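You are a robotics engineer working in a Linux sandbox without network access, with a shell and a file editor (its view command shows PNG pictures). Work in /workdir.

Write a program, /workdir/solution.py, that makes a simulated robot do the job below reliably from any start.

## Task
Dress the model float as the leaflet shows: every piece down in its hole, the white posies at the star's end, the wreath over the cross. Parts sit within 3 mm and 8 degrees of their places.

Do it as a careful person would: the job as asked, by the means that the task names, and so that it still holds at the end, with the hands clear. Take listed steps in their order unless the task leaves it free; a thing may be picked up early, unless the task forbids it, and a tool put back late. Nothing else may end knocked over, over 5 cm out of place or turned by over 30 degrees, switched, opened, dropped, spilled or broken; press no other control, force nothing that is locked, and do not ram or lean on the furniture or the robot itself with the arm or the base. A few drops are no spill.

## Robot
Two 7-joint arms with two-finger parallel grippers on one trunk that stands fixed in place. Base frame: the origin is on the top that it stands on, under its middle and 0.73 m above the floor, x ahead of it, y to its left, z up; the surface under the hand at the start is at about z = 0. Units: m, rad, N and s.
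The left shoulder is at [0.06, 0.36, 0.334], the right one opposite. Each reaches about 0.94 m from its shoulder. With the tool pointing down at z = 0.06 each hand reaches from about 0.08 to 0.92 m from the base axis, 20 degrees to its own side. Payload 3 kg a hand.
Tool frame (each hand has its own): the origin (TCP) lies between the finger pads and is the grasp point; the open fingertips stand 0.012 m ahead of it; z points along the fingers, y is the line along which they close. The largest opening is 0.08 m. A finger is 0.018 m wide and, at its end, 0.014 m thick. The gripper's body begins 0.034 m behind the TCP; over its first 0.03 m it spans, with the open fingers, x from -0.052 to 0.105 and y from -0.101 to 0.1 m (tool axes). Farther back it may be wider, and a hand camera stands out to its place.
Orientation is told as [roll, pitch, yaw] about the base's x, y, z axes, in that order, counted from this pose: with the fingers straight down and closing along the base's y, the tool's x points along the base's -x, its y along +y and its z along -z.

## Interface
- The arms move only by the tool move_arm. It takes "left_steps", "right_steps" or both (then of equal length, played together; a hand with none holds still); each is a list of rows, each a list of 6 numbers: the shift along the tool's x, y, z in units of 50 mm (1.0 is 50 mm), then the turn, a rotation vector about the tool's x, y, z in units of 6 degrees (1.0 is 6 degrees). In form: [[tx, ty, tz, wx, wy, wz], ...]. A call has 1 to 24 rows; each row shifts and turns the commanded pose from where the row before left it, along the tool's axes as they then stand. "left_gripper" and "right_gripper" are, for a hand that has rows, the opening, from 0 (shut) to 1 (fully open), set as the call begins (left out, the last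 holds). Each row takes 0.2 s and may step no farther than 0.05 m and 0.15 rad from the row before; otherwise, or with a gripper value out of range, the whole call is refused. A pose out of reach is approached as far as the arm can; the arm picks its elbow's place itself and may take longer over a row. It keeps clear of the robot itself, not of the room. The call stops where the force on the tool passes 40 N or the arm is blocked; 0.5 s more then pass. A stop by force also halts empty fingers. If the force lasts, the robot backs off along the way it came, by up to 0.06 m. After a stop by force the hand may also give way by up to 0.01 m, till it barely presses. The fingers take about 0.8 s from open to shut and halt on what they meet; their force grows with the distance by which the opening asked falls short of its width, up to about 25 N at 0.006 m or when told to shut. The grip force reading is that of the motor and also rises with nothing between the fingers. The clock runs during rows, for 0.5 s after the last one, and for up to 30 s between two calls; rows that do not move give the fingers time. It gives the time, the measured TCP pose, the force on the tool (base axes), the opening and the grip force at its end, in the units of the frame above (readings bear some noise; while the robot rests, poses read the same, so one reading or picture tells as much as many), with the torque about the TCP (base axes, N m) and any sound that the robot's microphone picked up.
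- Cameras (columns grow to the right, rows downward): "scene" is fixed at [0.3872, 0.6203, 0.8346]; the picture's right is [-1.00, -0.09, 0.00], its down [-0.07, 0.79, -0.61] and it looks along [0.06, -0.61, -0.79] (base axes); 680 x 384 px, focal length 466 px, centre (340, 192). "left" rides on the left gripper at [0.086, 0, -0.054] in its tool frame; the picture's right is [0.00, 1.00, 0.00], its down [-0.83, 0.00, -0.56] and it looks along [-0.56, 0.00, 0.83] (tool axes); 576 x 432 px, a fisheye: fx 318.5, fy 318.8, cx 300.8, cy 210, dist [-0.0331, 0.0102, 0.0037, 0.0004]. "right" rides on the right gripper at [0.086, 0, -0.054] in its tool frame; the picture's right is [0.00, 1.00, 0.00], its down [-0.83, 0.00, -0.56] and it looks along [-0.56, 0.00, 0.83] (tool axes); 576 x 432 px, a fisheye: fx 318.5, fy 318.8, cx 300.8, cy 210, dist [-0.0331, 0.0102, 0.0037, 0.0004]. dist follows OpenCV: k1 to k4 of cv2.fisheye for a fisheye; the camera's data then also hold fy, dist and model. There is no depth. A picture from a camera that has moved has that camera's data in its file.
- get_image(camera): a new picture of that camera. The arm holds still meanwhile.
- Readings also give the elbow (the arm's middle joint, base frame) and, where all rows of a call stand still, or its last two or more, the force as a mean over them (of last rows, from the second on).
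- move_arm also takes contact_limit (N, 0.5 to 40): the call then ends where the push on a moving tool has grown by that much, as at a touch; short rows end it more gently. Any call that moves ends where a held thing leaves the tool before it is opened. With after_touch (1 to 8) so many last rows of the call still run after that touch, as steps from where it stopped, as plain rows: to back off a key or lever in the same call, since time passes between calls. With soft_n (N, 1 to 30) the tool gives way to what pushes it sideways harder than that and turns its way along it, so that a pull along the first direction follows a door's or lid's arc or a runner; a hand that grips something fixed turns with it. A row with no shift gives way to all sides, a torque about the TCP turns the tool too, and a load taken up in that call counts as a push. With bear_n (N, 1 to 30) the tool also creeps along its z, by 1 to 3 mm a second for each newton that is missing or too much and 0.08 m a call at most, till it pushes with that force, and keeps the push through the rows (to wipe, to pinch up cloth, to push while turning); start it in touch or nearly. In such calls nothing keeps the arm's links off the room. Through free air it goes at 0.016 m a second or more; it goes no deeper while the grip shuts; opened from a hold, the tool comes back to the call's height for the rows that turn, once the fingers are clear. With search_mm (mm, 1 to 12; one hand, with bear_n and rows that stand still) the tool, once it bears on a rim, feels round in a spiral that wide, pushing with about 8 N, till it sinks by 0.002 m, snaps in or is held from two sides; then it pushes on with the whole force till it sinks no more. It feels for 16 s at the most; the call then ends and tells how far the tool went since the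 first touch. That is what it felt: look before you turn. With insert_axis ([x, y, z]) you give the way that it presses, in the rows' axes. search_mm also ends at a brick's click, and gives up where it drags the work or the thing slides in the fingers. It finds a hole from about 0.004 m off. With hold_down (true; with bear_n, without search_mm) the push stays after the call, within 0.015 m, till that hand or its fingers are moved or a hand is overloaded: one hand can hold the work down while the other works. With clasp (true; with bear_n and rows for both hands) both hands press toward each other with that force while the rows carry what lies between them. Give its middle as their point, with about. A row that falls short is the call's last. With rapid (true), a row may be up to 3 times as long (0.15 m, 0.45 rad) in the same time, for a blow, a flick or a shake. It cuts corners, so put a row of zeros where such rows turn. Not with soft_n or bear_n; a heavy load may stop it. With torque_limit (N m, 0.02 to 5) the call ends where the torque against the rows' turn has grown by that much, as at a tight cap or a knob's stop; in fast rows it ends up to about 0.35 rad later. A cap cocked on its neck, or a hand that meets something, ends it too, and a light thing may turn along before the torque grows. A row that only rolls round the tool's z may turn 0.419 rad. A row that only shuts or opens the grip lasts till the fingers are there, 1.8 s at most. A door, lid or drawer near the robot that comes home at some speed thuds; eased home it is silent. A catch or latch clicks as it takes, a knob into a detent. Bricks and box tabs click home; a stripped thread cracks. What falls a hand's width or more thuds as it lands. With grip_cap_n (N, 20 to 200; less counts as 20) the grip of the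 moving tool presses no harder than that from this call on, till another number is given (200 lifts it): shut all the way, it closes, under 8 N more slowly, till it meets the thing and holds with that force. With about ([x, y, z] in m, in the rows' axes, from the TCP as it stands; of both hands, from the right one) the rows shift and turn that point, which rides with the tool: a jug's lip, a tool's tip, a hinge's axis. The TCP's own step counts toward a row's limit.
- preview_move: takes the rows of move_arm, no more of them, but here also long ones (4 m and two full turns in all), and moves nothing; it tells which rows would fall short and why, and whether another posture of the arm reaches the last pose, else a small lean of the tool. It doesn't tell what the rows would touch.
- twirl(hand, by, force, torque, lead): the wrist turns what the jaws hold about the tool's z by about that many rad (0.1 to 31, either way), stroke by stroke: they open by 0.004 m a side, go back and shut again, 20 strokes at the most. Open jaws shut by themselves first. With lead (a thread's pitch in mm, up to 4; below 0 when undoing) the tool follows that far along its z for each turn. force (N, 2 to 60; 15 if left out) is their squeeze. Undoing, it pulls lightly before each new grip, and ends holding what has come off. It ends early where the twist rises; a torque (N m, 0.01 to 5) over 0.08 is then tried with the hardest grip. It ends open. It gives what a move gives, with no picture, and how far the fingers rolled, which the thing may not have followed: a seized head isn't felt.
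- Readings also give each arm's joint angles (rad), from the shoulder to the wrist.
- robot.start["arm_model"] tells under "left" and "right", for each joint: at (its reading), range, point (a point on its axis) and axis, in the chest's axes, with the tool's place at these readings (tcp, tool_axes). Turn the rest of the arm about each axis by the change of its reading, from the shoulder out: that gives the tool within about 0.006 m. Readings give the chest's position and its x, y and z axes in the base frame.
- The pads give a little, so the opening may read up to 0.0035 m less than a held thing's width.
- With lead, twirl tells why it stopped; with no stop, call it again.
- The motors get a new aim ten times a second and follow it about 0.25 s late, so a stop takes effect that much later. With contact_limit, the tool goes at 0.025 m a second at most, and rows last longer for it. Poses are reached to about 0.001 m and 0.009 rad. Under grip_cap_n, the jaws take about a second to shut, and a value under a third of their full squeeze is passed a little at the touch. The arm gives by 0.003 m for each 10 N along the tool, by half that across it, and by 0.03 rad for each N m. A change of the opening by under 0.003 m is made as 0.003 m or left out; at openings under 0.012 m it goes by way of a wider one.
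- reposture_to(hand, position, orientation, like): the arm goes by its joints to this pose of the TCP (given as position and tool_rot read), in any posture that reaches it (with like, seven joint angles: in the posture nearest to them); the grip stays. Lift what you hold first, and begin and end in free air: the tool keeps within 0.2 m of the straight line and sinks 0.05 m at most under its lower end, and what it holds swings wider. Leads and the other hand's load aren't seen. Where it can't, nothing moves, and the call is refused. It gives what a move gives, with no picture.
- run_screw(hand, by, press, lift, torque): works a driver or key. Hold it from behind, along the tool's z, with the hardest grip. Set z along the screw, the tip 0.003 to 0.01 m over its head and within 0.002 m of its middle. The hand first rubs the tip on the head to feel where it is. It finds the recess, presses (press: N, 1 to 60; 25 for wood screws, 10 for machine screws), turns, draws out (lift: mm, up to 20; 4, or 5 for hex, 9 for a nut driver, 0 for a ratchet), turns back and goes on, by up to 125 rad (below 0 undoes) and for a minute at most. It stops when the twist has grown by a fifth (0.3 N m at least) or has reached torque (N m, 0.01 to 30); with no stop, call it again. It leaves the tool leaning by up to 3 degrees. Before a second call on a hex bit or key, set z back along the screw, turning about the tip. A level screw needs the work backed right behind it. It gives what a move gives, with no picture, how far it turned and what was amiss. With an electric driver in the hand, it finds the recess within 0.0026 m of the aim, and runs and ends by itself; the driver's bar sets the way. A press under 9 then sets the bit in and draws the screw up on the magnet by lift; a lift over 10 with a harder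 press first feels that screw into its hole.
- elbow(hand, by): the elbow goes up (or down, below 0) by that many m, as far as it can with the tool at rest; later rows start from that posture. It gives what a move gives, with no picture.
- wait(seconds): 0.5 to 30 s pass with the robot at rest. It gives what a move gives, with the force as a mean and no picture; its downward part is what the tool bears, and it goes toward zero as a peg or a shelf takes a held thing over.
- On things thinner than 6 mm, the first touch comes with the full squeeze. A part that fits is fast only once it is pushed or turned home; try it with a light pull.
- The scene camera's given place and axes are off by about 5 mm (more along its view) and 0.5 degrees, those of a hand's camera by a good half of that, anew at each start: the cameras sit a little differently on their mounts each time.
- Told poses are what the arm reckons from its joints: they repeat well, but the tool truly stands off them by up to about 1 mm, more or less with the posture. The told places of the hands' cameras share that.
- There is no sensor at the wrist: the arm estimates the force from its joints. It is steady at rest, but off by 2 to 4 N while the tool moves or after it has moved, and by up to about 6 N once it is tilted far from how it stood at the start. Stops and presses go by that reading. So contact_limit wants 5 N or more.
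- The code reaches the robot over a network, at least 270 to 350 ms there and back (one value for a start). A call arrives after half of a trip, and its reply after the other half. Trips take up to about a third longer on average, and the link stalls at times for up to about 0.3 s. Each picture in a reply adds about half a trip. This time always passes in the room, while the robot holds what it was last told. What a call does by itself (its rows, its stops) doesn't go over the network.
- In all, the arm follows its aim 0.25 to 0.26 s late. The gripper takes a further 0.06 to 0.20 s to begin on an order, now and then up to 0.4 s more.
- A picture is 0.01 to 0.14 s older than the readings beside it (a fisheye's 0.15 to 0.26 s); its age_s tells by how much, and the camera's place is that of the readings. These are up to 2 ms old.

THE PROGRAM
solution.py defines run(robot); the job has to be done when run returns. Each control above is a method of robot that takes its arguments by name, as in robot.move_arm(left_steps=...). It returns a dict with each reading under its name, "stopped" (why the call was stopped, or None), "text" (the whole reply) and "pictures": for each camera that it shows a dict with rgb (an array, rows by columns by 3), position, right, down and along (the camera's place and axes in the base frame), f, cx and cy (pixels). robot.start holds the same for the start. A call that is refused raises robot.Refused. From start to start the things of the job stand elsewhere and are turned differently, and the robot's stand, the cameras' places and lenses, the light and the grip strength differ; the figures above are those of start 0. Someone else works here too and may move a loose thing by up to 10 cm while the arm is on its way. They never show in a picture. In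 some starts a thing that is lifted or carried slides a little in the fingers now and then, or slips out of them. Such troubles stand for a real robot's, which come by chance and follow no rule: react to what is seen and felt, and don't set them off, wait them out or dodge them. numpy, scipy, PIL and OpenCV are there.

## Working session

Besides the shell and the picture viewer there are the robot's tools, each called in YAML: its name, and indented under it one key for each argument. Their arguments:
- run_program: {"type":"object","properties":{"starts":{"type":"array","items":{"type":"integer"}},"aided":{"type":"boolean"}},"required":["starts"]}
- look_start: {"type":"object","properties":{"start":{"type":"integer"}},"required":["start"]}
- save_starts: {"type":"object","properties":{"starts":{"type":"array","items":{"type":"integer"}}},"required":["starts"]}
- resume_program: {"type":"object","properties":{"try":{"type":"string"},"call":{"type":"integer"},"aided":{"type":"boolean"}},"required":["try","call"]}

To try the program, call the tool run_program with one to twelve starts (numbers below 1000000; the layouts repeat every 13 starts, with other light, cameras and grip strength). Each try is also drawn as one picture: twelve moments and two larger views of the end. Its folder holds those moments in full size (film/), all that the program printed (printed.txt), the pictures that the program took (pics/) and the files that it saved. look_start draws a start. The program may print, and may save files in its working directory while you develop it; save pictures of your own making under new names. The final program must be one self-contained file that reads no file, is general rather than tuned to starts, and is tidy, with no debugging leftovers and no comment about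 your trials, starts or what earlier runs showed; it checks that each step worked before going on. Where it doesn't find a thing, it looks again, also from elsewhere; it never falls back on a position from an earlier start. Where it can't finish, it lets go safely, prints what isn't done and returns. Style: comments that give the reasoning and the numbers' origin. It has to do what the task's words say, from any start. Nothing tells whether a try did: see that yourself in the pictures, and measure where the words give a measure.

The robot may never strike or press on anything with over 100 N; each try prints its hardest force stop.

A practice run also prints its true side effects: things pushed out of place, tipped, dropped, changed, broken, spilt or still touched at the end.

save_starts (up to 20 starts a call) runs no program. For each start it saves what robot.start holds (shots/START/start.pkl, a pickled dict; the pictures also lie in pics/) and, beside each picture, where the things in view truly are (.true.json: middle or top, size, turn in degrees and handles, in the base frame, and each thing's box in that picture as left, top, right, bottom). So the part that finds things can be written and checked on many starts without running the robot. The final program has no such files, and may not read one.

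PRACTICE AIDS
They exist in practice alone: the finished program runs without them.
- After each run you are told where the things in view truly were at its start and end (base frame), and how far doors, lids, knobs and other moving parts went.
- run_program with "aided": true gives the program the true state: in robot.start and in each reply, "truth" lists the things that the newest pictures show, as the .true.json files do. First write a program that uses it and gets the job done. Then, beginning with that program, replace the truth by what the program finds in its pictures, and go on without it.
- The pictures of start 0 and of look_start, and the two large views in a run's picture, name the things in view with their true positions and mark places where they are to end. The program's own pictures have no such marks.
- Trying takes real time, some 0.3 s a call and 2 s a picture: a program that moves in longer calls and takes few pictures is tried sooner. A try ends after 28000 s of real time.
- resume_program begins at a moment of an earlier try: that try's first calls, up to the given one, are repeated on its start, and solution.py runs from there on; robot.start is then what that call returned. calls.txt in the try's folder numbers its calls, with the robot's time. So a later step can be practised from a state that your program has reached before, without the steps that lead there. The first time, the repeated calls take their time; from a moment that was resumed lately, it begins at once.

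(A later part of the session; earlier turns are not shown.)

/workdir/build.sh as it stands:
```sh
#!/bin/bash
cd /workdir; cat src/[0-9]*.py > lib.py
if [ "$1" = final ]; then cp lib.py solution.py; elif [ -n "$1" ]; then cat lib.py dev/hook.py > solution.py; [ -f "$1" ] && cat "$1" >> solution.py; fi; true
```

```bash
cd /workdir && cat src/50_arms.py; grep -n "cross" -A12 src/20_models.py | sed -n 1,110p
```

```text
# ---------------------------------------------------------------- arms

LINK = 0.058    # the radius of the arm's links and joints
CEILING = 0.45  # from here, even the 0.15 m long cross hangs clear of all on the table


def evenly(corners):
    """Postures at most 0.1 rad apart from each corner to the next."""
    return np.vstack([corners[0], *(np.linspace(a, b, int(np.abs(b - a).max() / 0.1) + 2)[1:] for a, b in zip(corners, corners[1:]))])


class Arm:
    """One arm with its hand and camera. Both arms share `readings`, the newest reply."""

    # An elbow-up posture with the wrist in the middle of its range, and how much each joint is drawn to it.
    REST = np.array([0, 0, 0, 2.1, 0, 1.1, -0.785])
    PULL = np.array([0.1, 0.2, 0.5, 0.2, 0.5, 0.3, 0.0])

    def __init__(self, robot, side, readings):
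        self.robot, self.side, self.readings = robot, side, readings
        self.sign = 1 if side == "left" else -1
        model = robot.start["arm_model"][side]
        chest = pose(readings["chest position"], np.array(readings["chest axes"]).T)
        self.at, self.range = np.array(model["at"]), np.array(model["range"])
        self.points, self.axes = carry(chest, np.array(model["point"])), unit(np.array(model["axis"]) @ chest[:3, :3].T)
        self.tool_at = chest @ pose(model["tcp"], rot(turn_of(np.array(model["tool_axes"]).T)))
        self.mount = np.eye(4)    # how far the camera sits off its place
        self.calibrated = self.parked = False
        self.white = np.ones(3)   # the table's colour in this camera
        self.load = None          # the piece in the fingers
        self.other = None

    def reading(self, name):
        return np.array(self.readings[f"{self.side}_{name}"])

    @property
    def tool(self):
        return pose(self.reading("position"), Rotation.from_euler("xyz", self.reading("tool_rot")).as_matrix() @ FINGERS_DOWN)

    @property
    def joints(self):
        return self.reading("joint angles")

    @property
    def width(self):
        return float(self.reading("width"))

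    def forward(self, q):
        """For n postures: the tool's poses, and the points and directions of the joints' axes."""
        R, t, points, axes = np.eye(3), np.zeros((len(q), 3)), [], []
        for point, axis, change in zip(self.points, self.axes, (q - self.at).T[:, :, None, None]):
            points.append(R @ point + t)
            axes.append(R @ axis + 0 * t)
            cross = np.cross(np.eye(3), axis)
            R = R @ (np.eye(3) + np.sin(change) * cross + (1 - np.cos(change)) * (cross @ cross))
            t = points[-1] - R @ point
        return pose(t, R) @ self.tool_at, np.stack(points, 1), np.stack(axes, 1)

    def solve(self, tools, near=None, swivel=0.0):
        """Postures for these tool poses, and how far each stays from a joint's end (below 0: out of reach).

        They are the nearest to the postures `near`, or else to the rest posture. `swivel` draws
        the third joint toward that reading, which lays the elbow over to one side.
        """
        rest = self.REST + np.eye(7)[2] * swivel
        if near is None:
            q = np.tile(rest, (len(tools), 1))
            q[:, 0] = self.turn_toward(spot(tools, (0, 0, -0.2))) - swivel
            q[:, 6] += self.twist(self.forward(q)[0], tools)
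        else:
            q = np.array(np.broadcast_to(near, (len(tools), 7)))
        low, high = self.range[:, 0] + 0.05, self.range[:, 1] - 0.05
        draws = near is None or swivel != 0
        for left in range(30 if draws else 14, -1, -1):
            now, points, axes = self.forward(q)
            # A radian counts as 0.3 m; the damping keeps the steps small near a stretched or folded arm.
            miss = np.hstack([tools[:, :3, 3] - now[:, :3, 3], 0.3 * turn_of(tools[:, :3, :3] @ np.swapaxes(now[:, :3, :3], 1, 2))])
            drawn = draws and left > 6
            if left == 0 or not drawn and np.abs(miss).max(initial=0) < 0.05 * MM:
                break
            slopes = np.concatenate([np.cross(axes, now[:, None, :3, 3] - points), 0.3 * axes], 2)
            drift = (rest - q) * self.PULL * 0.3 * drawn
            wanted = miss - np.einsum("nij,ni->nj", slopes, drift)
            step = drift + (slopes @ np.linalg.solve(np.swapaxes(slopes, 1, 2) @ slopes + 5e-4 * np.eye(6), wanted[..., None]))[..., 0]
            q = q + step / np.maximum(1, np.abs(step).max(1) / 0.4)[:, None]
            q[:, :6] = np.clip(q[:, :6], low[:6], high[:6])
        if draws:
            q[:, 6] = (q[:, 6] - self.REST[6] + np.pi) % (2 * np.pi) - np.pi + self.REST[6]
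        spare = np.minimum(q - self.range[:, 0], self.range[:, 1] - q).min(1)
        return q, np.where(np.linalg.norm(miss, axis=1) < 1.5 * MM, spare, -1.0)

    def turn_toward(self, points):
        """The first joint's reading at which the arm points at these places."""
        out = points - self.points[0]
        return np.arctan2(out[..., 1], out[..., 0]) * np.sign(self.axes[0, 2])

    def twist(self, now, tools):
        """The last joint's turn that best brings the tool's x axis round to where it is wanted."""
        x = np.einsum("nij,ni->nj", swing(now[:, :3, 2], tools[:, :3, 2]) @ now[:, :3, :3], tools[:, :3, 0])
        return np.arctan2(x[:, 1], x[:, 0]) * np.sign(self.axes[6] @ self.tool_at[:3, 2])

    def balls(self, q):
        """Centres of balls of radius LINK that cover the arm from the wrist back; the first seven lie below the elbow."""
        tools, p, a = self.forward(q)
        p, a = np.swapaxes(p, 0, 1), np.swapaxes(a, 0, 1)
        along = unit(a[4] * np.sum(a[4] * (p[4] - p[3]), -1, keepdims=True))  # the two arms count this joint opposite ways
        forearm = [p[4] - along * back + a[5] * side for back, side in ((0, 0), (0, 0.072), (0.08, 0.062), (0.16, 0.03), (0.23, 0), (0.3, 0))]
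        knuckles = [p[joint] + a[joint] * side * half for joint, half in ((3, 0.055), (1, 0.07)) for side in (-1, 1)]
        return np.stack([spot(tools, (0, 0, -0.22)), *forearm, *knuckles, *(p[1] + (p[2] - p[1]) * share for share in (0.3, 0.55, 0.8))], 1)

    def order(self, control, **arguments):
        try:
            self.readings.update(getattr(self.robot, control)(**arguments))
        except self.robot.Refused as refusal:
            raise Hitch(f"the {self.side} arm's order was refused: {refusal}")
        stopped = self.readings["stopped"]
        if stopped and self.load and "left the tool" in stopped:
            self.readings.update(self.robot.wait(seconds=1))  # the opening tells, once the fingers have shut
        return stopped

    def falls_short(self, rows):
        return "short by" in self.robot.preview_move(**{self.side + "_steps": rows})["text"]

    def follow(self, goals, step=0.045, opening=None, preview=True, **options):
        """Move straight from goal to goal. Gives why the arm was stopped, or None.

        An arm that falls short strays from its way, so the rows are previewed first.
        """
        goals = list(goals)
        if opening is not None:
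            options[self.side + "_gripper"] = float(np.clip(opening / OPEN, 0, 1))
        while goals:
            rows, at = [], self.tool  # a call's rows count from where the tool is
            while goals and len(rows) < 24:
                whole = inv(at) @ goals[0]
                count = int(max(np.linalg.norm(whole[:3, 3]) / step, np.linalg.norm(turn_of(whole[:3, :3])) / 0.14)) + 1
                end = between(at, goals[0], 1 / count) if count > 1 else goals.pop(0)
                change, at = inv(at) @ end, end
                rows.append(np.r_[change[:3, 3] / (50 * MM), turn_of(change[:3, :3]) / (6 * DEG)].tolist())
            if preview and self.falls_short(rows):
                raise Hitch(f"the {self.side} hand can't get there from its posture")
            if stopped := self.order("move_arm", **{self.side + "_steps": rows}, **options):
                return stopped
            if not self.is_at(at, 12 * MM):
                return "it has strayed from its way"
        return None

    def expect_free(self, stopped):
        if stopped:
            raise Trouble(f"the {self.side} hand didn't get to its aim: {stopped}")

    def is_at(self, goal, within):
        miss = inv(goal) @ self.tool
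        return np.linalg.norm(miss[:3, 3]) < within and np.linalg.norm(turn_of(miss[:3, :3])) < within / 0.12

    def grip(self, opening):
        self.follow([self.tool], opening=opening, preview=False)

    def withdraw(self, goal, step=0.006):
        """Go back the way that the hand came, slowly, so that a pin or a finger slides out without catching."""
        self.follow([goal], step, preview=False)

    def feel_to(self, goals, step=0.02):
        """Move through the goals till the hand touches something. 6 N is just over the force reading's drift."""
        self.follow(goals, step, contact_limit=6)
        return self.is_at(goals[-1], 3 * MM)

    def feel_for_hole(self):
        """Bear on a rim and feel round it in a spiral, straight down whichever way the hand leans."""
        self.order("move_arm", **{self.side + "_steps": [[0] * 6] * 3}, bear_n=8, search_mm=4,
                   insert_axis=(-UP @ self.tool[:3, :3]).tolist())

    def tap_for_hole(self, seated):
        """Lift off a rim and come down beside the aim, on one side after the other. A peg's chamfer takes in 1.5 mm."""
        for turn in np.array([180, 0, 120, 240, 60, 300]) * DEG:
            aim = seated @ pose(1.5 * MM * np.array([np.cos(turn), np.sin(turn), 0]))
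            self.follow([raised(self.tool, 6 * MM), raised(aim, self.tool[2, 3] - aim[2, 3] + 6 * MM)], 0.004, preview=False)
            self.feel_to([raised(aim, -2 * MM)], step=0.004)
            if self.tool[2, 3] - seated[2, 3] < 5 * MM:
                return

    def is_boxed_in(self):
        """Whether a joint's end or the robot's guard keeps the hand from going straight up."""
        lift = CEILING - self.tool[2, 3]
        rows = [np.r_[self.tool[2, :3] * lift / 10 / (50 * MM), 0, 0, 0].tolist()] * 10
        return lift > 0 and (self.solve(raised(self.tool, lift)[None], self.joints)[1][0] <= 0 or self.falls_short(rows))

    def try_each(self, goals):
        """Feel toward the first of the goals that is in reach."""
        for goal in goals:
            with contextlib.suppress(Hitch):
                self.feel_to([goal])
                return

    def turn_joints(self, q):
        """Go to a posture with all joints turning evenly. Rows would let the elbow drift, so they are the second choice."""
        way = self.forward(np.linspace(self.joints, q, 17))[0]
        places = way[:, :3, 3]
        bulge = np.linalg.norm(places - np.linspace(places[0], places[-1], 17), axis=1).max()
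        if bulge > 0.15 or places[:, 2].min() < places[[0, -1], 2].min() - 0.04:  # the robot allows 0.2 and 0.05
            self.turn_joints((self.joints + q) / 2)
            self.turn_joints(q)
            return
        try:
            stopped = self.order("reposture_to", hand=self.side, position=places[-1].tolist(), like=q.tolist(),
                                 orientation=Rotation.from_matrix(way[-1, :3, :3] @ FINGERS_DOWN).as_euler("xyz").tolist())
        except Hitch:
            stopped = self.follow(way[1:])
        self.expect_free(stopped)

    def go_by(self, corners, posture, opening):
        """Go up to the first corner, through the others and down to the posture; the fingers move only once they are up.

        Gives False at a corner that the joints miss by so much that the hand would take another way from there.
        """
        way, self.parked = list(self.forward(np.vstack([evenly(corners), posture]))[0]), False
        by_joints = np.abs(np.diff(corners, axis=0)).max() > 0.5
        if (by_joints or opening and opening > self.width + 5 * MM) and not self.is_at(way[0], 4 * MM):
            self.expect_free(self.follow([way.pop(0)]))
        if by_joints:
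            for here, there in zip(corners, corners[1:]):
                if np.abs(self.joints - here).max() > 0.3:
                    return False
                self.turn_joints(there)
            way = way[-1:]
        if not self.is_at(way[-1], 4 * MM) or opening is not None and abs(opening - self.width) > 2 * MM:
            self.expect_free(self.follow(way, opening=opening))
        return True

    def look(self):
        other_hand = Thing("hand", Model(gripper_solids(self.other.width), spacing=None), self.other.tool)
        self.readings.update(self.robot.get_image(camera=self.side))
        return View(self.readings["pictures"][self.side], self.mount, self.white, self.tool, self.width, [other_hand])

    @property
    def held(self):
        """The load in the base frame."""
        return Thing(self.load.kind, self.load.model, self.tool @ self.load.T)
103:        area = np.linalg.norm(np.cross(facets[:, 1] - facets[:, 0], facets[:, 2] - facets[:, 0]), axis=1) / 2
104-        chosen = facets[random.choice(len(facets), 4 * count, p=area / area.sum())]
105-        points = np.einsum("ni,nij->nj", random.dirichlet(np.ones(3), len(chosen)), chosen[:, :3])
106-        outer = self.distance(points + chosen[:, 3] * 0.1 * MM) > 0
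107-        self.skin, chosen = points[outer][:count], chosen[outer][:count]
108-        self.skin_materials = self.materials[chosen[:, 4, 0].astype(int)]
109-        self.shown = np.maximum(SIDES @ chosen[:, 3].T, 0) * area.sum() * outer.mean() / count
110-        for shown, side in zip(self.shown, SIDES):
111-            eye = self.centre + side * 8 * self.radius
112-            shown *= self.cast(np.eye(4), eye, unit(self.skin - eye))[0] > np.linalg.norm(self.skin - eye, axis=1) - MM
113-
114-    def sample_edges(self, spacing):
115-        """Points along the edges, for clearances; of those in one cell the outermost stays."""
--
215:    "cross": Model([box("walnut", 6, 6, (-14, 112)), box("walnut", 49, 6, (80, 92)),
216-                    loft("gold", [(111, 6.5, 6.5), (118, 6.5, 6.5), (126, 2, 2)])]
217-                   + [box("gold", (s * 49, s * 54), 6.5, (79.5, 92.5)) for s in (-1, 1)]
218-                   + [box("white", (s * 28, s * 40), 7, (80, 93)) for s in (-1, 1)]
219-                   + [box("white", (s * 28, s * 40.5), (t * 6, t * 7), (35, 80)) for s, t in four(1, 1)]),
220-    "wreath": Model([lathe("yellow", [(0, 15.3), (14, 15.3)]), lathe("yellow", [(3, 15), (5.5, 19.2), (8.5, 19.2), (11, 15)]),
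221-                     round_hole(0, 0, 0, 9.4), round_hole(0, 0, 14, 9.4)]),
222-}
223-
224:TURNS = {kind: {"mound": 4, "knocker": 2, "cross": 2}.get(kind, 0) for kind in MODELS}  # like turns in a circle; 0: round
```

```bash
cd /workdir && cat dev/drops.py dev/drops0.txt; cat dev/util.py dev/mkfresh.py; cat dev/z3.py dev/z4.py
```

```text
from dev.util import *
import lib,sys,os
runs=[d[5:] for d in sorted(glob.glob('runs/025_*')+glob.glob('runs/022_*')) if '97' not in d and '90' not in d]
def case(seed):
    R=np.random.default_rng(seed)
    while True:
        run=runs[R.integers(len(runs))]; n=int(R.integers(30,len(glob.glob(f'runs/{run}/v*.pkl'))-30))
        J,v=job_at(run,n); S=J.scene
        if v.p['load'] or S.leaflet is None or any(S.missing(k) for k in MODELS): continue
        op=[p for p in PLACES if p not in S.seated]
        if not op: continue
        places=J.due(min(p.step for p in op)); c=[t for t in S.loose if t.kind==places[0].kind]
        if not c or c[0].kind in('mound',): continue
        p=c[R.integers(len(c))]; others=S.but(p); rests=[T for T in p.model.rests[1:] if abs(T[2,2])<.5] or list(p.model.rests[1:])
        for _ in range(40):
            at=p.centre+(S.float.centre-p.centre)*R.uniform(0,1)+R.normal(size=3)*.08
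            T=flat_pose(at[0],at[1],0,R.uniform(-np.pi,np.pi))@rests[R.integers(len(rests))]
            H=Heights(others,at,.24,MM); ok=lambda T:H.room(carry(T,p.model.cloud),0).min()>-.3*MM and S.table.inside_by(spot(T,p.model.centre)[None])[0]>.01
            if not ok(T): continue
            w=unit(np.cross(T[:3,2],UP))*R.choice([-1,1])
            for k in range(60):
                if not ok(shifted(T,w*2*MM)): break
                T=shifted(T,w*2*MM)
            if k==59 or S.table.inside_by(spot(T,p.model.centre)[None])[0]<.015: continue
            p.T=T; return J,p,places,f'{seed} {run[-3:]} v{n} {p.kind} {(p.centre*1e3).round()[:2]}'
def solve(J,p,places):
    S=J.scene; out=[]
    for i in range(6):
        m=J.choose_pick([p],places,J.arms); tag=''
        if m is None:
            keep=lib.freeing_strokes; lib.freeing_strokes=lambda *a:[]; m=J.choose_push(p,J.arms); lib.freeing_strokes=keep
        if m is None: m=J.choose_push(p,J.arms); tag='F'
        if m is None: m=J.choose_clearing(p); tag='C'
        if m is None: return False,out
        if isinstance(m,Push): out.append(f'{tag}push{np.linalg.norm(m.stroke)*100:.0f}@{angle(m.stroke,m.piece.T[:3,2])/DEG:.0f}'); m.piece.T=shifted(m.piece.T,m.stroke)
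        elif m.piece is p: return True,out+[f'pick m{m.margin*1e3:.0f}']
        else: out.append('clear '+m.piece.kind); S.loose.remove(m.piece)
    return False,out
if __name__=='__main__':
    for seed in (range(int(sys.argv[1]),int(sys.argv[2])) if sys.argv[1]!='s' else map(int,sys.argv[2:])):
        J,p,places,name=case(seed); t=time.time(); ok,out=solve(J,p,places)
        print('ok  ' if ok else 'FAIL',name,out,'%.0fs'%(time.time()-t),flush=True)
ok   0 t84 v156 lantern [523. 173.] ['Fpush3@15', 'pick m6'] 7s
FAIL 1 t80 v69 candlestick [108. 255.] [] 123s
ok   2 t83 v87 white posy [204. 285.] ['pick m5'] 2s
FAIL 3 t93 v46 knocker [536. -91.] [] 24s
ok   4 t96 v143 candlestick [269.  26.] ['pick m2'] 2s
ok   5 103 v216 lantern [ 59. 166.] ['pick m9'] 1s
ok   6 100 v84 candlestick [258.  42.] ['pick m3'] 2s
ok   7 t88 v190 lantern [ 90. 173.] ['pick m5'] 3s
ok   8 103 v105 white posy [335. 122.] ['pick m5'] 2s
ok   9 103 v210 lantern [176.  18.] ['pick m2'] 1s
ok   10 t87 v203 lantern [158. -30.] ['pick m3'] 1s
ok   11 t83 v54 candlestick [ 400. -185.] ['pick m3'] 2s
FAIL 12 t83 v202 taper [ 449. -138.] [] 46s
ok   13 101 v155 lantern [ 425. -220.] ['pick m5'] 2s
ok   14 t84 v115 pink posy [ 795. -156.] ['pick m9'] 1s
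FAIL 15 103 v219 lantern [130. 308.] [] 121s
ok   16 t93 v48 knocker [ 760. -117.] ['pick m5'] 1s
ok   17 103 v226 lantern [63. 56.] ['pick m5'] 2s
FAIL 18 t96 v118 candlestick [326.  67.] [] 30s
ok   19 t84 v174 taper [412. 241.] ['pick m9'] 1s
ok   20 101 v195 lantern [112.  77.] ['push9@165', 'pick m9'] 5s
FAIL 21 t99 v59 knocker [527. -98.] ['clear taper'] 37s
ok   22 t86 v111 pink posy [ 465. -133.] ['pick m2'] 1s
FAIL 23 t83 v168 lantern [268.  30.] [] 29s
ok   24 t93 v143 white posy [ 675. -264.] ['pick m3'] 1s
ok   25 100 v55 candlestick [526. -84.] ['pick m2'] 2s
ok   26 t87 v176 lantern [156.  42.] ['push9@178', 'pick m6'] 8s
ok   27 101 v67 candlestick [295.  25.] ['clear taper', 'pick m2'] 39s
ok   28 t96 v211 lantern [ 483. -317.] ['pick m9'] 1s
FAIL 29 t93 v224 taper [499.  88.] [] 71s
FAIL 30 t93 v114 candlestick [142. 328.] [] 107s
ok   31 t87 v169 white posy [ 83. 235.] ['pick m3'] 2s
FAIL 32 t88 v103 candlestick [152. 397.] [] 115s
ok   33 t96 v150 white posy [392. 257.] ['pick m9'] 1s
FAIL 34 t87 v215 taper [ 331. -141.] [] 52s
ok   35 t83 v95 white posy [557. -83.] ['Fpush2@171', 'pick m5'] 15s
FAIL 36 t88 v204 taper [539. -44.] [] 41s
FAIL 37 101 v165 lantern [310.  62.] [] 20s
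ok   38 t96 v127 candlestick [734. -83.] ['pick m6'] 1s
ok   39 t99 v162 white posy [ 789. -147.] ['pick m6'] 1s
FAIL 40 t88 v213 taper [363. 122.] [] 20s
FAIL 41 t93 v182 lantern [327. 100.] [] 29s
FAIL 42 100 v186 taper [333.  76.] [] 49s
ok   43 100 v134 lantern [ 446. -353.] ['pick m3'] 1s
ok   44 100 v55 candlestick [ 437. -353.] ['Fpush2@176', 'pick m2'] 34s
ok   45 103 v218 lantern [41. 65.] ['pick m2'] 2s
FAIL 46 t83 v210 taper [ 467. -149.] [] 11s
ok   47 100 v150 lantern [ 520. -324.] ['push9@178', 'pick m9'] 7s
ok   48 t88 v146 pink posy [ 524. -105.] ['clear taper', 'pick m2'] 12s
from lib import *
import pickle,glob,time,json
np.set_printoptions(precision=2,suppress=True,linewidth=200)
def load(f): return pickle.load(open(f,'rb'))
def toolpose(r,h): return pose(r[h+'_position'],Rotation.from_euler('xyz',r[h+'_tool_rot']).as_matrix()@FINGERS_DOWN)
def mkview(f,h,mount):
    p=load(f); v=View(p,mount,np.ones(3),toolpose(p['reading'],h),p['reading'][h+'_width']); v.name=f.split('/')[-1][:-4]; v.p=p; return v
def draw(view,things,S=3,crop=None,others=True):
    im=cv2.resize(view.rgb[:,:,::-1],None,fx=S,fy=S,interpolation=cv2.INTER_CUBIC)
    for t in things:
        P,N,_=outline(view,t.model,t.T,[o for o in things if o is not t] if others else [],3 if t.model.radius<.1 else 6)
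        for u in view.project(carry(t.T,P)): cv2.circle(im,tuple(int(x) for x in ((u+.5)*S-.5)*16),16,(255,0,0) if t.model.radius<.1 else (255,0,255),-1,cv2.LINE_AA,4)
    if crop is not None:
        c,w,h=crop; u=((view.project(np.array(c))+.5)*S).astype(int); im=cv2.copyMakeBorder(im,h,h,w,w,0); u=np.clip(u,0,np.array(im.shape[1::-1])-[2*w,2*h]); im=im[u[1]+h//2:u[1]+h//2+h,u[0]+w//2:u[0]+w//2+w]
    return im
def sheet(ims,cols,out='pics/a.png'):
    H=max(i.shape[0] for i in ims);W=max(i.shape[1] for i in ims)
    o=np.zeros((H*((len(ims)+cols-1)//cols),W*cols,3),np.uint8)
    for k,i in enumerate(ims): o[H*(k//cols):H*(k//cols)+i.shape[0],W*(k%cols):W*(k%cols)+i.shape[1]]=i
    cv2.imwrite(out,o)
SURV={int(d.split('start')[1]):d for d in sorted(glob.glob('runs/007_*')+glob.glob('runs/008_*'))}
def truth(s):
    T={}
    for c in ('scene','left','right'):
        for t in json.load(open(f'shots/{s}/pics/000_{c}.true.json'))['things']: T[(t['name'],tuple(t['centre']))]=t
    return list(T.values())
def yaw(T): return np.degrees(np.arctan2(T[1,0],T[0,0]))
def ortho(view,T,model,z0,z1,half,S=8):
    # picture of the plane through the axis, facing the camera
    e=spot(inv(T),view.eye); u=unit(np.cross([0,0,1],e))
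    zz=np.arange(z1,z0,-1/S); xx=np.arange(-half,half,1/S)
    P=(xx[None,:,None]*u+zz[:,None,None]*UP)*MM
    px=view.project(carry(T,P.reshape(-1,3))).reshape(len(zz),len(xx),2).astype(np.float32)
    im=cv2.remap(view.rgb[:,:,::-1],px,None,cv2.INTER_CUBIC)
    pts,_,_=outline(view,model,T,[],1)
    n=np.cross(u,UP); t=(0-e@n)/((pts-e)@n); Q=(e+(pts-e)*t[:,None])/MM
    for q in Q: cv2.circle(im,(int((q@u+half)*S),int((z1-q[2])*S)),1,(255,0,0),-1)
    for z in range(int(z0)//10*10+10,int(z1),10):
        y=int((z1-z)*S); cv2.line(im,(0,y),(12,y),(0,255,255),1); cv2.putText(im,str(z),(12,y+4),0,.4,(0,255,255),1)
    for x in range(-half//5*5,half,5): X=int((x+half)*S); cv2.line(im,(X,0),(X,10 if x%10 else 20),(0,255,255),1)
    return im
def surv(s,hands=('right','left')):
    C=load('dev/cal.pkl')[s]
    return [mkview(f,h,C[h][0]) for h in hands for f in sorted(glob.glob(f'{SURV[s]}/{h[0]}?.pkl'))],C[hands[0]][1]
def orthophoto(v,z,x0,x1,y0,y1,S):
    xs=np.arange(x1,x0,-1e-3/S); ys=np.arange(y1,y0,-1e-3/S)
    P=np.stack([*np.meshgrid(xs,ys,indexing='ij'),np.full((len(xs),len(ys)),z)],-1)
    return cv2.remap(v.rgb[:,:,::-1],v.project(P).astype(np.float32),None,cv2.INTER_CUBIC)
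def plan(v,T,z,hx,hy,S=3,grid=20):
    xs=np.arange(-hx,hx,1/S); ys=np.arange(hy,-hy,-1/S)
    X,Y=np.meshgrid(xs,ys); P=np.stack([X,Y,np.full(X.shape,z)],-1)*MM
    im=cv2.remap(v.rgb[:,:,::-1],v.project(carry(T,P.reshape(-1,3))).reshape(*X.shape,2).astype(np.float32),None,cv2.INTER_CUBIC)
    for x in range(-(hx//grid)*grid,hx,grid):
        cv2.putText(im,str(x),(int((x+hx)*S)-8,12),0,.35,(0,255,255))
        for y in range(-(hy//grid)*grid,hy,grid): cv2.circle(im,(int((x+hx)*S),int((hy-y)*S)),1,(255,255,0),-1)
    for y in range(-(hy//grid)*grid,hy,grid): cv2.putText(im,str(y),(0,int((hy-y)*S)+4),0,.35,(0,255,255))
    return im
def rv(run,n):
    p=load(f'runs/{run}/v%03d.pkl'%n); p['rgb']=cv2.imdecode(p['rgb'],1); h=p['side']
    o='left' if h=='right' else 'right'; v=View(p,p['mount'],p.get('white',np.ones(3)),toolpose(p['reading'],h),p['reading'][h+'_width'],[Thing('hand',Model(gripper_solids(p['reading'][o+'_width']),spacing=None),toolpose(p['reading'],o))]); v.p=p; v.name='v%03d'%n; v.side=h; return v
def label(im,t): im=np.ascontiguousarray(im); cv2.putText(im,t,(4,16),0,.55,(0,255,255),2); return im
def show(run,ns,cols=4,S=.75): sheet([label(cv2.resize(rv(run,n).rgb[:,:,::-1],None,fx=S,fy=S),str(n)) for n in ns],cols)
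KIND={'gilt candlestick':'candlestick','little lantern':'lantern','brass knocker':'knocker','white posy':'white posy','pink posy':'pink posy','little taper':'taper','wooden cross':'cross','yellow wreath':'wreath'}
def tthing(t):
    if t['name']=='model float': return Thing('float',FLOAT,flat_pose(*t['centre'][:2],0,t['yaw']*DEG))
    m=MODELS[KIND[t['name']]]; A=rot(UP*t['yaw']*DEG)@rot((t['tilt']*DEG,0,0)); return Thing(KIND[t['name']],m,pose(t['centre']-A@m.centre,A))
ALL={**MODELS,'float':FLOAT,'board':BOARD,'leaflet':LEAFLET,'stand':STAND}
def things_of(v): return [Thing(k,ALL[k],T,FLAT if f else FREE) for k,T,f in v.p['things']]
def over(run,n,S=2,nxt=True):
    v=rv(run,n); src=v
    if nxt:
        try: src=rv(run,n+1)
        except Exception: pass
    th=[t for t in things_of(src) if t.kind not in('stand',)]
    if v.p['load']: k,T,G=(src.p['load'] if src.p['load'] and src.side==v.side else v.p['load']); th.append(Thing(k,MODELS[k],v.tool@T))
    return label(draw(v,th,S),str(n))
class Rb: pass
def job_at(run,n,s=None):
    v=rv(run,n); s=int(run.split('start')[1])%13 if s is None else s
    r=Rb(); r.start=load(f'shots/{s}/start.pkl'); J=Job(r); J.arms[0].readings.update(v.p['reading'])
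    S=Scene.__new__(Scene); th=things_of(v); S.arms=J.arms; g=lambda k:[t for t in th if t.kind==k]
    S.stand,S.float,S.boards,S.leaflet=g('stand')[0],g('float')[0],g('board'),(g('leaflet')+[None])[0]
    S.table=load(f'dev/scene{22 if s==9 else s}.pkl')[0]; S.loose=[]; S.seated={}
    for t in th:
        if t.kind in MODELS:
            pl=[p for p in PLACES if p.kind==t.kind and sits_at(t.kind,t.T,S.goal(p),.003)]
            if pl: S.seated[pl[0]]=t
            else: S.loose.append(t)
    J.scene=S
    if v.p['load']:
        k,T,G=v.p['load']; a=[a for a in J.arms if a.side==v.side][0]; a.load=Load(Thing(k,MODELS[k],a.tool@T),a.tool,SITES[k][0],SITES[k][0].opening); a.load.T=T; a.load.gripped=G
    return J,v
def desc(p): return f"{p.arm.side[0]} {p.site.role}{p.site.height*1e3:.0f} m{p.margin*1e3:.1f} tilt{np.degrees(angle(p.tool[:3,2],-UP)):.0f} pitch{np.degrees(angle(p.tool[:3,2],-p.piece.T[:3,2])):.0f}"
# resume tail that only supplies arm_model (job surveys from scratch): python dev/mkfresh.py START SETBACKCAP
import sys,pickle,base64
m=pickle.load(open(f'shots/{sys.argv[1]}/start.pkl','rb'))['arm_model']
open('dev/tail.py','w').write(f'''
_init=Job.__init__
def _i(J,robot):
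    if 'arm_model' not in robot.start: robot.start['arm_model']={m!r}
    _init(J,robot)
Job.__init__=_i
CAP[:]=[{sys.argv[2]},9000]
''')
from dev.util import *
for run in ('032_start5810','033_start7771'):
    J,v=job_at(run,27); S=J.scene; p=[t for t in S.loose if t.kind=='lantern'][0]; print(run)
    for i in range(6):
        t=time.time(); m=J.choose_pick([p],J.due(3) or [pl for pl in PLACES if pl.kind=='lantern' and pl not in S.seated],J.arms) or J.choose_push(p,J.arms) or J.choose_clearing(p)
        if m is None: print('  none',time.time()-t); break
        if isinstance(m,Push): print('  push',m.piece.kind,m.arm.side,(m.stroke*1e3).round(),'tip z',spot(m.tool,12*MM*UP)[2].round(3),'%.0fs'%(time.time()-t)); m.piece.T=shifted(m.piece.T,m.stroke)
        else:
            print('  pick',m.piece.kind,desc(m),'%.0fs'%(time.time()-t))
            if m.piece is p: break
            S.loose.remove(m.piece)
from dev.drops import *
ims=[]
for seed in map(int,sys.argv[1:]):
    J,p,places,name=case(seed); S=J.scene
    m=spot_map(S.but(p),p.centre).map; im=cv2.applyColorMap(np.clip(np.sqrt(m/.3)*255,0,255).astype(np.uint8),cv2.COLORMAP_TURBO); im[Heights([p],p.centre,.24,MM).map>0]=255
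    ims.append(label(im[::-1,::-1][110:370,110:370],f'{seed} {p.kind[:7]}'))
sheet(ims,6)
```

```bash
cd /workdir && export OMP_NUM_THREADS=1 OPENBLAS_NUM_THREADS=1 && ls shots | tr '\n' ' '; nproc; python dev/mkfresh.py 5810 26 && ./build.sh dev/tail.py && cat dev/hook.py && tail -12 solution.py | cut -c1-200
```

```text
0 1 10 11 12 13 14 17 2 22 3 35 4 48 5 5810 6 7 7771 8 9 1

# ---- dev hook
import pickle as _pk, time as _tm, sys as _sys, builtins as _bi, functools as _ft
np.set_printoptions(precision=2,suppress=True,linewidth=220)
_log=open('log.txt','w',buffering=1)
def log(*a): _bi.print(*a,file=_log)
def print(*a):
    _bi.print(f'[{_N[0]}]',*[str(x)[:130] for x in a]); log('PRINT',*a); _SB[0]+=str(a[0]).startswith('Setback')
    if _SB[0]>=CAP[0] and str(a[0]).startswith('Setback'): raise Abort
_order=Arm.order; _look=Arm.look; _N=[0,0]; _J=[None]; _TR=[None]
def _o(self,control,**k):
    if self.readings['t']>CAP[1]: raise Abort
    _N[0]+=1
    try: st=_order(self,control,**k)
    except Hitch as e: log(f'    [{_N[0]}] REFUSED',self.side,control,self.joints.round(1),np.round(k.get('like',0),1),str(e)[-90:]); raise
    r=self.readings
    if 'like' in k and np.abs(self.joints-k['like']).max()>.1: log('    OTHER POSTURE',self.joints.round(2),np.round(k['like'],2))
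    if st and self.load and 'left the tool' in st: _N[0]+=1
    rows=k.get(self.side+'_steps',[]); opt={a.replace(self.side+'_','')[:4]:(round(b,2) if isinstance(b,float) else b) for a,b in k.items() if not a.endswith('_steps') and a not in('like','position','orientation','hand','insert_axis')}
    log(f"    [{_N[0]}] t{r['t']:.0f} {self.side[0]} {control[:4]} n{len(rows)}",*[f'{a}={b}' for a,b in opt.items()],(self.tool[:3,3]*1e3).round(1),'q',self.joints.round(1),'F',self.reading('force').round(0),'w%.1f'%(self.width*1e3),(st or '')[:110].replace('the force on the tool changed by as much as was asked','TOUCH').split(';')[0], r['text'][r['text'].find('search'):][:200] if 'search_mm' in k else '', 'SOUND '+str(r.get('sound')) if r.get('sound') else '')
    return st
def _l(self,*a,**k):
    _N[0]+=1; _N[1]+=1; r=self.robot.get_image
    class P:
        def get_image(s,**kw):
            x=r(**kw); _N[1]>1 or log(list(x),x['stopped']); p=dict(x['pictures'][self.side]); p['reading']={a:b for a,b in {**self.readings,**x}.items() if a not in('pictures','truth','arm_model','text')}; p['truth']=_TR[0]=x.get('truth'); p['mount']=self.mount.copy(); p['white']=self.white.copy(); p['side']=self.side
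            p['load']=None if self.load is None else (self.load.kind,self.load.T,self.load.gripped)
            S=_J[0].scene; p['things']=[(t.kind,t.T,t.slack is FLAT) for t in S.things] if S else []
            q=dict(p); q['rgb']=cv2.imencode('.png',np.asarray(p['rgb']))[1]; _pk.dump(q,open('v%03d.pkl'%_N[1],'wb')); return x
    keep=self.robot; self.robot=P()
    try: v=_look(self,*a,**k)
    finally: self.robot=keep
    v.name='v%03d'%_N[1]; log(f'    [{_N[0]}] look',self.side,v.name); return v
_tt=Arm.go_by
def _t(self,corners,*a):
    r=_tt(self,corners,*a)
    if not r: log('    REPLAN',self.side,self.joints.round(2),[c.round(2) for c in corners])
    return r
Arm.go_by=_t
_fs=Arm.falls_short
def _s(self,rows):
    _N[0]+=1; r=self.robot.preview_move(**{self.side+'_steps':rows})
    if 'every row is in reach' not in r['text']: log(f'    [{_N[0]}] PREVIEW',r['text'][:330])
    return 'short by' in r['text']
Arm.falls_short=_s
_te=Arm.try_each
def _e(self,goals): log('    WRIGGLE',self.side,((goals[0]-self.tool)[:3,3]*1e3).round()); return _te(self,goals)
Arm.try_each=_e
_fp=find_path
def find_path(arm,q,heights):
    try: return _fp(arm,q,heights)
    except Hitch: log('    NOPATH',arm.side,arm.joints.round(1),q.round(1)); raise
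class Abort(BaseException): pass
CAP=[26,4500]; _SB=[0]
Arm.order=_o; Arm.look=_l
_NAME={id(m):k for k,m in [*MODELS.items(),('float',FLOAT),('board',BOARD),('leaflet',LEAFLET)]}
_fit=Fit.__init__
def _f(self,model,T,views,*a,**k):
    _fit(self,model,T,views,*a,**k)
    f=_sys._getframe(1); who=f.f_code.co_name
    if who=='fit': who=f.f_back.f_code.co_name
    if who in('rate','<genexpr>') or self.count==0: return
    c=spot(self.T,model.centre); d=(c-spot(T,model.centre))*1e3; tr=''
    for t in _TR[0] or []:
        if _NAME[id(model)].split()[-1] in t['name'] and np.linalg.norm(c-t['centre'])<.02: tr='true-err %s'%((c-t['centre'])*1e3).round(1)
    log(f'      fit {who} {_NAME[id(model)]} n{self.count} s{self.support:.2f} w{self.weakest:.2f} d{d.round(1)} r{(turn_of(self.T[:3,:3]@T[:3,:3].T)/DEG).round(1)}',tr)
Fit.__init__=_f
def _d(x):
    if isinstance(x,Pick): return f"<{x.piece.kind} {(x.piece.centre*1e3).round()} {x.arm.side} {x.site.role}{x.site.height*1e3:.0f} m{x.margin*1e3:.1f} tilt{angle(x.tool[:3,2],-UP)/DEG:.0f} op{x.opening*1e3:.0f} sk{angle(squareness(x.site,x.piece.T[:3,:3],x.tool[:3,:3]),x.tool[:3,1])/DEG:.0f} ptilt{angle(x.piece.T[:3,2],UP)/DEG:.0f}>"
    if isinstance(x,Push): return f"<PUSH {x.piece.kind} {(x.piece.centre*1e3).round()} {x.arm.side} by {(x.stroke*1e3).round()} z{x.tool[2,3]*1e3:.0f} op{x.opening*1e3:.0f} merit{x.merit:.1f}>"
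    if isinstance(x,Arm): return x.side
    if isinstance(x,Place): return f'{x.kind}@{(x.T[:2,3]*1e3).round()}'
    if isinstance(x,np.ndarray) and x.shape==(3,): return str((x*1e3).round())
    if isinstance(x,Thing): return f'{x.kind}{(x.centre*1e3).round()}'
    return ''
def _wrap(name):
    fn=getattr(Job,name,None)
    if fn is None: return
    def w(self,*a,**k):
        _J[0]=self; t=_tm.process_time()
        if name not in('choose_pick','choose_push','choose_rescue','find_load','run'): log('>',name,*map(_d,a))
        r=fn(self,*a,**k)
        if name=='run': import resource; print('END cpu %.0f rss %d MB t %.0f'%(_tm.process_time(),resource.getrusage(0).ru_maxrss/1024,self.arms[0].readings['t']))
        if name=='search': S=self.scene; log('  searched: missing',{k:S.missing(k) for k in MODELS if S.missing(k)},[_d(p)+('' if p.slack is FLAT else 'FREE')+' %.2f'%p.support for p in S.loose if np.linalg.norm(p.centre-a[0])<.1])
        if name in('choose_pick','choose_push'): log('  chose',_d(r),'%.1fs'%(_tm.process_time()-t))
        if name=='choose_rescue' and r: log('  RESCUE',_d(r))
        if name=='find_load': L=a[0].load; log('      load',L.kind,(L.T[:3,3]*1e3).round(1),L.T[:3,2].round(3),'doubts',L.doubts)
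        if name=='tune': log('  mount',(a[0].mount[:3,3]*1e3).round(1),(turn_of(a[0].mount[:3,:3])/DEG).round(2))
        if name=='survey':
            S=self.scene; log('  scene float',(S.float.T[:2,3]*1e3).round(),round(np.arctan2(S.float.T[1,0],S.float.T[0,0])/DEG,1),'boards',len(S.boards),'seated',len(S.seated),'missing',{k:S.missing(k) for k in MODELS if S.missing(k)},'odd',[_d(p)+('' if p.slack is FLAT else 'FREE') for p in S.loose if p.T[2,2]<.99],'cpu %.0f'%(_tm.process_time()-t))
        return r
    setattr(Job,name,w)
for _n in 'run survey tune choose_pick take hand_over seat find_load lay_down push search choose_push choose_clearing choose_rescue let_go inspect'.split(): _wrap(_n)
_run=run
def run(robot):
    try: _run(robot)
    except Abort: _bi.print('ABORTED at',_N[0],'t',_J[0].arms[0].readings['t'],'seated',len(_J[0].scene.seated))
for _n in 'run survey tune choose_pick take hand_over seat find_load lay_down push search choose_push choose_clearing choose_rescue let_go inspect'.split(): _wrap(_n)
_run=run
def run(robot):
    try: _run(robot)
    except Abort: _bi.print('ABORTED at',_N[0],'t',_J[0].arms[0].readings['t'],'seated',len(_J[0].scene.seated))

_init=Job.__init__
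def _i(J,robot):
    if 'arm_model' not in robot.start: robot.start['arm_model']={'left': {'at': [-0.00436, -0.11641, 0.02583, 2.07555, 0.00279, 1.18124, 0.02182], 'range': [[-2.86234, 2.86234], [-1.72788, 1.72788], [
    _init(J,robot)
Job.__init__=_i
CAP[:]=[26,9000]
```

resume_program:
  try: "030_start5810"
  call: 752

```text
start 5810: the program ran to its end; ended at 1979 s after 345 calls; force stops 0; side effects: none; picture: runs/034_start5810/film.png
truly, at the start (base frame, m): model float middle [0.455, 0.01, 0.054], turned -41.0 degrees; white posy middle [0.66, -0.297, 0.013], turned 84.0 degrees; pink posy middle [0.651, -0.383, 0.013], turned 110.0 degrees; brass knocker middle [0.743, -0.083, 0.009], turned 6.0 degrees; gilt candlestick middle [0.669, -0.211, 0.034], turned 133.0 degrees; gilt candlestick middle [0.732, -0.248, 0.026], turned 132.0 degrees; little taper middle [0.585, -0.12, 0.037], turned 133.0 degrees; little lantern middle [0.619, -0.257, 0.054], turned 133.0 degrees; little lantern middle [0.577, -0.212, 0.054], turned 133.0 degrees; little taper middle [0.535, -0.166, 0.037], turned 133.0 degrees; wooden cross middle [0.527, -0.258, 0.076], turned 133.0 degrees; yellow wreath middle [0.356, 0.205, 0.027], turned 135.0 degrees; pink posy middle [0.313, 0.249, 0.044], turned 135.0 degrees; white posy middle [0.351, 0.313, 0.013], turned -79.0 degrees; little taper middle [0.308, 0.157, 0.037], turned 135.0 degrees; gilt candlestick middle [0.057, 0.185, 0.011], turned -149.0 degrees
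truly, at the end (base frame, m): model float middle [0.455, 0.01, 0.054], turned -41.0 degrees; white posy middle [0.488, -0.079, 0.104], turned -137.0 degrees; pink posy middle [0.548, -0.009, 0.104], turned -36.0 degrees; brass knocker middle [0.372, -0.085, 0.089], turned -41.0 degrees; gilt candlestick middle [0.434, -0.067, 0.122], turned 159.0 degrees; gilt candlestick middle [0.383, -0.022, 0.122], turned 169.0 degrees; little taper middle [0.383, -0.022, 0.166], turned 146.0 degrees; little lantern middle [0.476, 0.16, 0.114], turned -105.0 degrees; little lantern middle [0.309, -0.032, 0.114], turned 167.0 degrees; little taper middle [0.529, 0.042, 0.166], turned 141.0 degrees; wooden cross middle [0.455, 0.009, 0.185], turned 140.0 degrees; yellow wreath middle [0.455, 0.009, 0.228], turned 114.0 degrees; pink posy middle [0.423, 0.099, 0.104], turned 119.0 degrees; white posy middle [0.362, 0.029, 0.104], turned 153.0 degrees; little taper middle [0.476, 0.087, 0.166], turned 115.0 degrees; gilt candlestick middle [0.529, 0.042, 0.122], turned 16.0 degrees
[345] The float is dressed.
[345] END cpu 156 rss 284 MB t 1979
```

```bash
cd /workdir && export OMP_NUM_THREADS=1 OPENBLAS_NUM_THREADS=1 && grep -n "chose\|^> push\|^> take\|searched\|PRINT" runs/034_start5810/log.txt | head -20 | cut -c1-200; python dev/mkfresh.py 7771 26 && ./build.sh dev/tail.py
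```

```text
85:  searched: missing {'lantern': 1} []
101:  searched: missing {} ['lantern[ 96. 185.  13.] 0.54']
103:  chose  1.7s
104:  chose <PUSH lantern [ 96. 185.  13.] right by [-37. -34.   0.] z22 op0 merit3.2> 18.7s
105:> push <PUSH lantern [ 96. 185.  13.] right by [-37. -34.   0.] z22 op0 merit3.2>
110:  chose <PUSH lantern [ 97. 186.  13.] right by [-37. -34.   0.] z27 op0 merit2.8> 20.9s
120:  chose <PUSH lantern [ 99. 185.  13.] right by [-37. -33.   0.] z16 op0 merit2.2> 29.2s
125:  chose <PUSH lantern [ 99. 186.  13.] right by [-32. -38.   0.] z25 op44 merit2.7> 18.2s
147:  searched: missing {} ['lantern[ 60. 167.  13.] 0.47']
148:  chose <lantern [ 60. 167.  13.] right foot2 m9.0 tilt13 op30 sk0 ptilt88> 0.8s
149:> take <lantern [ 60. 167.  13.] right foot2 m9.0 tilt13 op30 sk0 ptilt88> 
161:  chose <lantern [ 57. 165.  13.] right foot2 m9.0 tilt13 op30 sk0 ptilt88> 0.8s
229:  chose <taper [ 585. -120.   36.] right head34 m9.0 tilt0 op19 sk0 ptilt0> 2.1s
230:> take <taper [ 585. -120.   36.] right head34 m9.0 tilt0 op19 sk0 ptilt0> 
241:  chose <taper [ 585. -120.   36.] right head34 m9.0 tilt0 op19 sk0 ptilt0> 0.6s
288:  chose <taper [260. 110.  36.] right head34 m9.0 tilt0 op19 sk0 ptilt0> 1.7s
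289:> take <taper [260. 110.  36.] right head34 m9.0 tilt0 op19 sk0 ptilt0> 
298:  chose <taper [260. 109.  36.] right head34 m9.0 tilt0 op19 sk0 ptilt0> 0.8s
346:  chose <taper [308. 158.  36.] right head34 m9.0 tilt0 op19 sk0 ptilt0> 1.1s
347:> take <taper [308. 158.  36.] right head34 m9.0 tilt0 op19 sk0 ptilt0> 
```

resume_program:
  try: "030_start7771"
  call: 702

```text
start 7771: the program ran to its end; ended at 2040 s after 495 calls; force stops 1, the hardest at 40 N; side effects: none; picture: runs/035_start7771/film.png
truly, at the start (base frame, m): model float middle [0.433, 0.01, 0.054], turned 143.0 degrees; white posy middle [0.793, -0.169, 0.013], turned 142.0 degrees; pink posy middle [0.677, -0.269, 0.013], turned 130.0 degrees; brass knocker middle [0.754, -0.06, 0.009], turned -61.0 degrees; gilt candlestick middle [0.758, -0.201, 0.026], turned -106.0 degrees; gilt candlestick middle [0.558, -0.388, 0.026], turned 104.0 degrees; little taper middle [0.581, -0.116, 0.037], turned 135.0 degrees; little lantern middle [0.621, -0.252, 0.054], turned 135.0 degrees; little lantern middle [0.462, -0.164, 0.047], turned -122.0 degrees; little taper middle [0.533, -0.164, 0.037], turned 135.0 degrees; wooden cross middle [0.529, -0.256, 0.076], turned 135.0 degrees; yellow wreath middle [0.356, 0.205, 0.027], turned 135.0 degrees; pink posy middle [0.313, 0.249, 0.044], turned 135.0 degrees; white posy middle [0.269, 0.293, 0.044], turned 135.0 degrees; little taper middle [0.308, 0.157, 0.037], turned 135.0 degrees; gilt candlestick middle [0.264, 0.201, 0.034], turned 135.0 degrees
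truly, at the end (base frame, m): model float middle [0.432, 0.01, 0.054], turned 143.0 degrees; white posy middle [0.394, 0.096, 0.104], turned -164.0 degrees; pink posy middle [0.338, 0.022, 0.104], turned -173.0 degrees; brass knocker middle [0.509, 0.112, 0.089], turned 144.0 degrees; gilt candlestick middle [0.448, 0.088, 0.122], turned -66.0 degrees; gilt candlestick middle [0.503, 0.048, 0.122], turned 156.0 degrees; little taper middle [0.503, 0.047, 0.166], turned 157.0 degrees; little lantern middle [0.574, 0.062, 0.114], turned 159.0 degrees; little lantern middle [0.29, -0.042, 0.114], turned -175.0 degrees; little taper middle [0.363, -0.027, 0.166], turned 138.0 degrees; wooden cross middle [0.433, 0.01, 0.185], turned 144.0 degrees; yellow wreath middle [0.433, 0.01, 0.228], turned 123.0 degrees; pink posy middle [0.472, -0.076, 0.104], turned 94.0 degrees; white posy middle [0.527, -0.002, 0.104], turned 111.0 degrees; little taper middle [0.417, -0.068, 0.166], turned 91.0 degrees; gilt candlestick middle [0.363, -0.027, 0.122], turned 122.0 degrees
[136] Setback: the lantern isn't where the left hand should hold it.
[148] Setback: the lantern isn't where the left hand should hold it.
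[338] Setback: the taper doesn't go into its place.
[352] Setback: the taper doesn't go into its place.
[366] Setback: the taper doesn't go into its place.
[495] The float is dressed.
[495] END cpu 143 rss 313 MB t 2040
```

```bash
cd /workdir && ./build.sh final; grep -n "chose\|^> push\|^> take\|^> hand\|^> lay\|searched\|PRINT\|40 N\|force" runs/035_start7771/log.txt | head -50 | cut -c1-220
```

```text
81:  searched: missing {} ['taper[ 534. -168.   36.] 0.65', 'lantern[ 456. -178.   13.] 0.45']
83:  chose  1.1s
84:  chose <PUSH lantern [ 456. -178.   13.] left by [-13. -15.   0.] z35 op60 merit1.5> 7.8s
86:> push <PUSH lantern [ 456. -178.   13.] left by [-13. -15.   0.] z35 op60 merit1.5>
98:  chose <PUSH lantern [ 457. -178.   13.] left by [-13. -16.   0.] z30 op57 merit2.1> 6.5s
122:  searched: missing {} ['taper[ 535. -167.   36.] 0.65', 'lantern[ 446. -187.   13.] 0.46']
123:  chose  1.1s
124:  chose <PUSH lantern [ 446. -187.   13.] left by [-12. -16.   0.] z28 op28 merit1.8> 9.2s
126:> push <PUSH lantern [ 446. -187.   13.] left by [-12. -16.   0.] z28 op28 merit1.8>
138:  chose <PUSH lantern [ 445. -187.   13.] left by [-12. -16.   0.] z29 op36 merit1.4> 8.1s
148:  chose <PUSH lantern [ 447. -185.   13.] left by [-12. -16.   0.] z30 op0 merit0.2> 8.4s
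172:  searched: missing {} ['lantern[ 439. -195.   13.] 0.50']
173:  chose <lantern [ 439. -195.   13.] left foot2 m3.0 tilt4 op32 sk19 ptilt88> 1.7s
175:> take <lantern [ 439. -195.   13.] left foot2 m3.0 tilt4 op32 sk19 ptilt88> 
186:  chose <lantern [ 440. -192.   13.] left foot2 m3.0 tilt8 op32 sk23 ptilt88> 1.6s
200:> hand_over left  
217:PRINT Setback: the lantern isn't where the left hand should hold it.
218:> hand_over left  
234:PRINT Setback: the lantern isn't where the left hand should hold it.
235:> lay_down left
266:  searched: missing {} ['lantern[ 401. -216.   13.] 0.44']
267:  chose <lantern [ 401. -216.   13.] right foot23 m4.5 tilt9 op33 sk0 ptilt88> 1.8s
268:> take <lantern [ 401. -216.   13.] right foot23 m4.5 tilt9 op33 sk0 ptilt88> 
276:  chose <lantern [ 402. -215.   13.] right foot23 m4.5 tilt12 op33 sk0 ptilt88> 1.8s
285:  chose <lantern [ 399. -214.   13.] right foot23 m6.0 tilt12 op33 sk0 ptilt88> 1.9s
299:> hand_over right  
350:  chose <taper [ 583. -117.   36.] right head34 m9.0 tilt0 op19 sk0 ptilt0> 2.5s
351:> take <taper [ 583. -117.   36.] right head34 m9.0 tilt0 op19 sk0 ptilt0> 
362:  chose <taper [ 582. -119.   36.] right head34 m9.0 tilt0 op19 sk0 ptilt0> 0.7s
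409:  chose <taper [260. 109.  36.] right head34 m9.0 tilt0 op19 sk0 ptilt0> 1.8s
410:> take <taper [260. 109.  36.] right head34 m9.0 tilt0 op19 sk0 ptilt0> 
418:  chose <taper [260. 109.  36.] right head34 m9.0 tilt0 op19 sk0 ptilt0> 0.9s
465:  chose <taper [308. 156.  36.] right head34 m9.0 tilt0 op19 sk0 ptilt0> 1.4s
466:> take <taper [308. 156.  36.] right head34 m9.0 tilt0 op19 sk0 ptilt0> 
473:  chose <taper [308. 157.  36.] right head34 m9.0 tilt0 op19 sk0 ptilt0> 0.8s
519:  chose <taper [ 535. -168.   36.] right head34 m9.0 tilt10 op19 sk0 ptilt0> 0.7s
520:> take <taper [ 535. -168.   36.] right head34 m9.0 tilt10 op19 sk0 ptilt0> 
529:  chose <taper [ 534. -167.   36.] right head34 m9.0 tilt10 op19 sk0 ptilt0> 0.6s
569:PRINT Setback: the taper doesn't go into its place.
597:PRINT Setback: the taper doesn't go into its place.
625:PRINT Setback: the taper doesn't go into its place.
626:> lay_down right
650:  searched: missing {} ['taper[ 537. -459.    6.] 0.77']
651:  chose <taper [ 537. -459.    6.] right head34 m9.0 tilt40 op19 sk0 ptilt90> 0.5s
652:> take <taper [ 537. -459.    6.] right head34 m9.0 tilt40 op19 sk0 ptilt90> 
658:  chose <taper [ 538. -459.    6.] right head34 m9.0 tilt40 op19 sk0 ptilt90> 0.5s
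703:  chose <cross [ 531. -261.   76.] right head110 m9.0 tilt0 op20 sk0 ptilt0> 0.7s
704:> take <cross [ 531. -261.   76.] right head110 m9.0 tilt0 op20 sk0 ptilt0> 
712:  chose <cross [ 532. -260.   76.] right head110 m9.0 tilt0 op20 sk0 ptilt0> 0.6s
758:  chose <wreath [357. 206.  27.] right head14 m9.0 tilt0 op47 sk0 ptilt0> 0.8s
```

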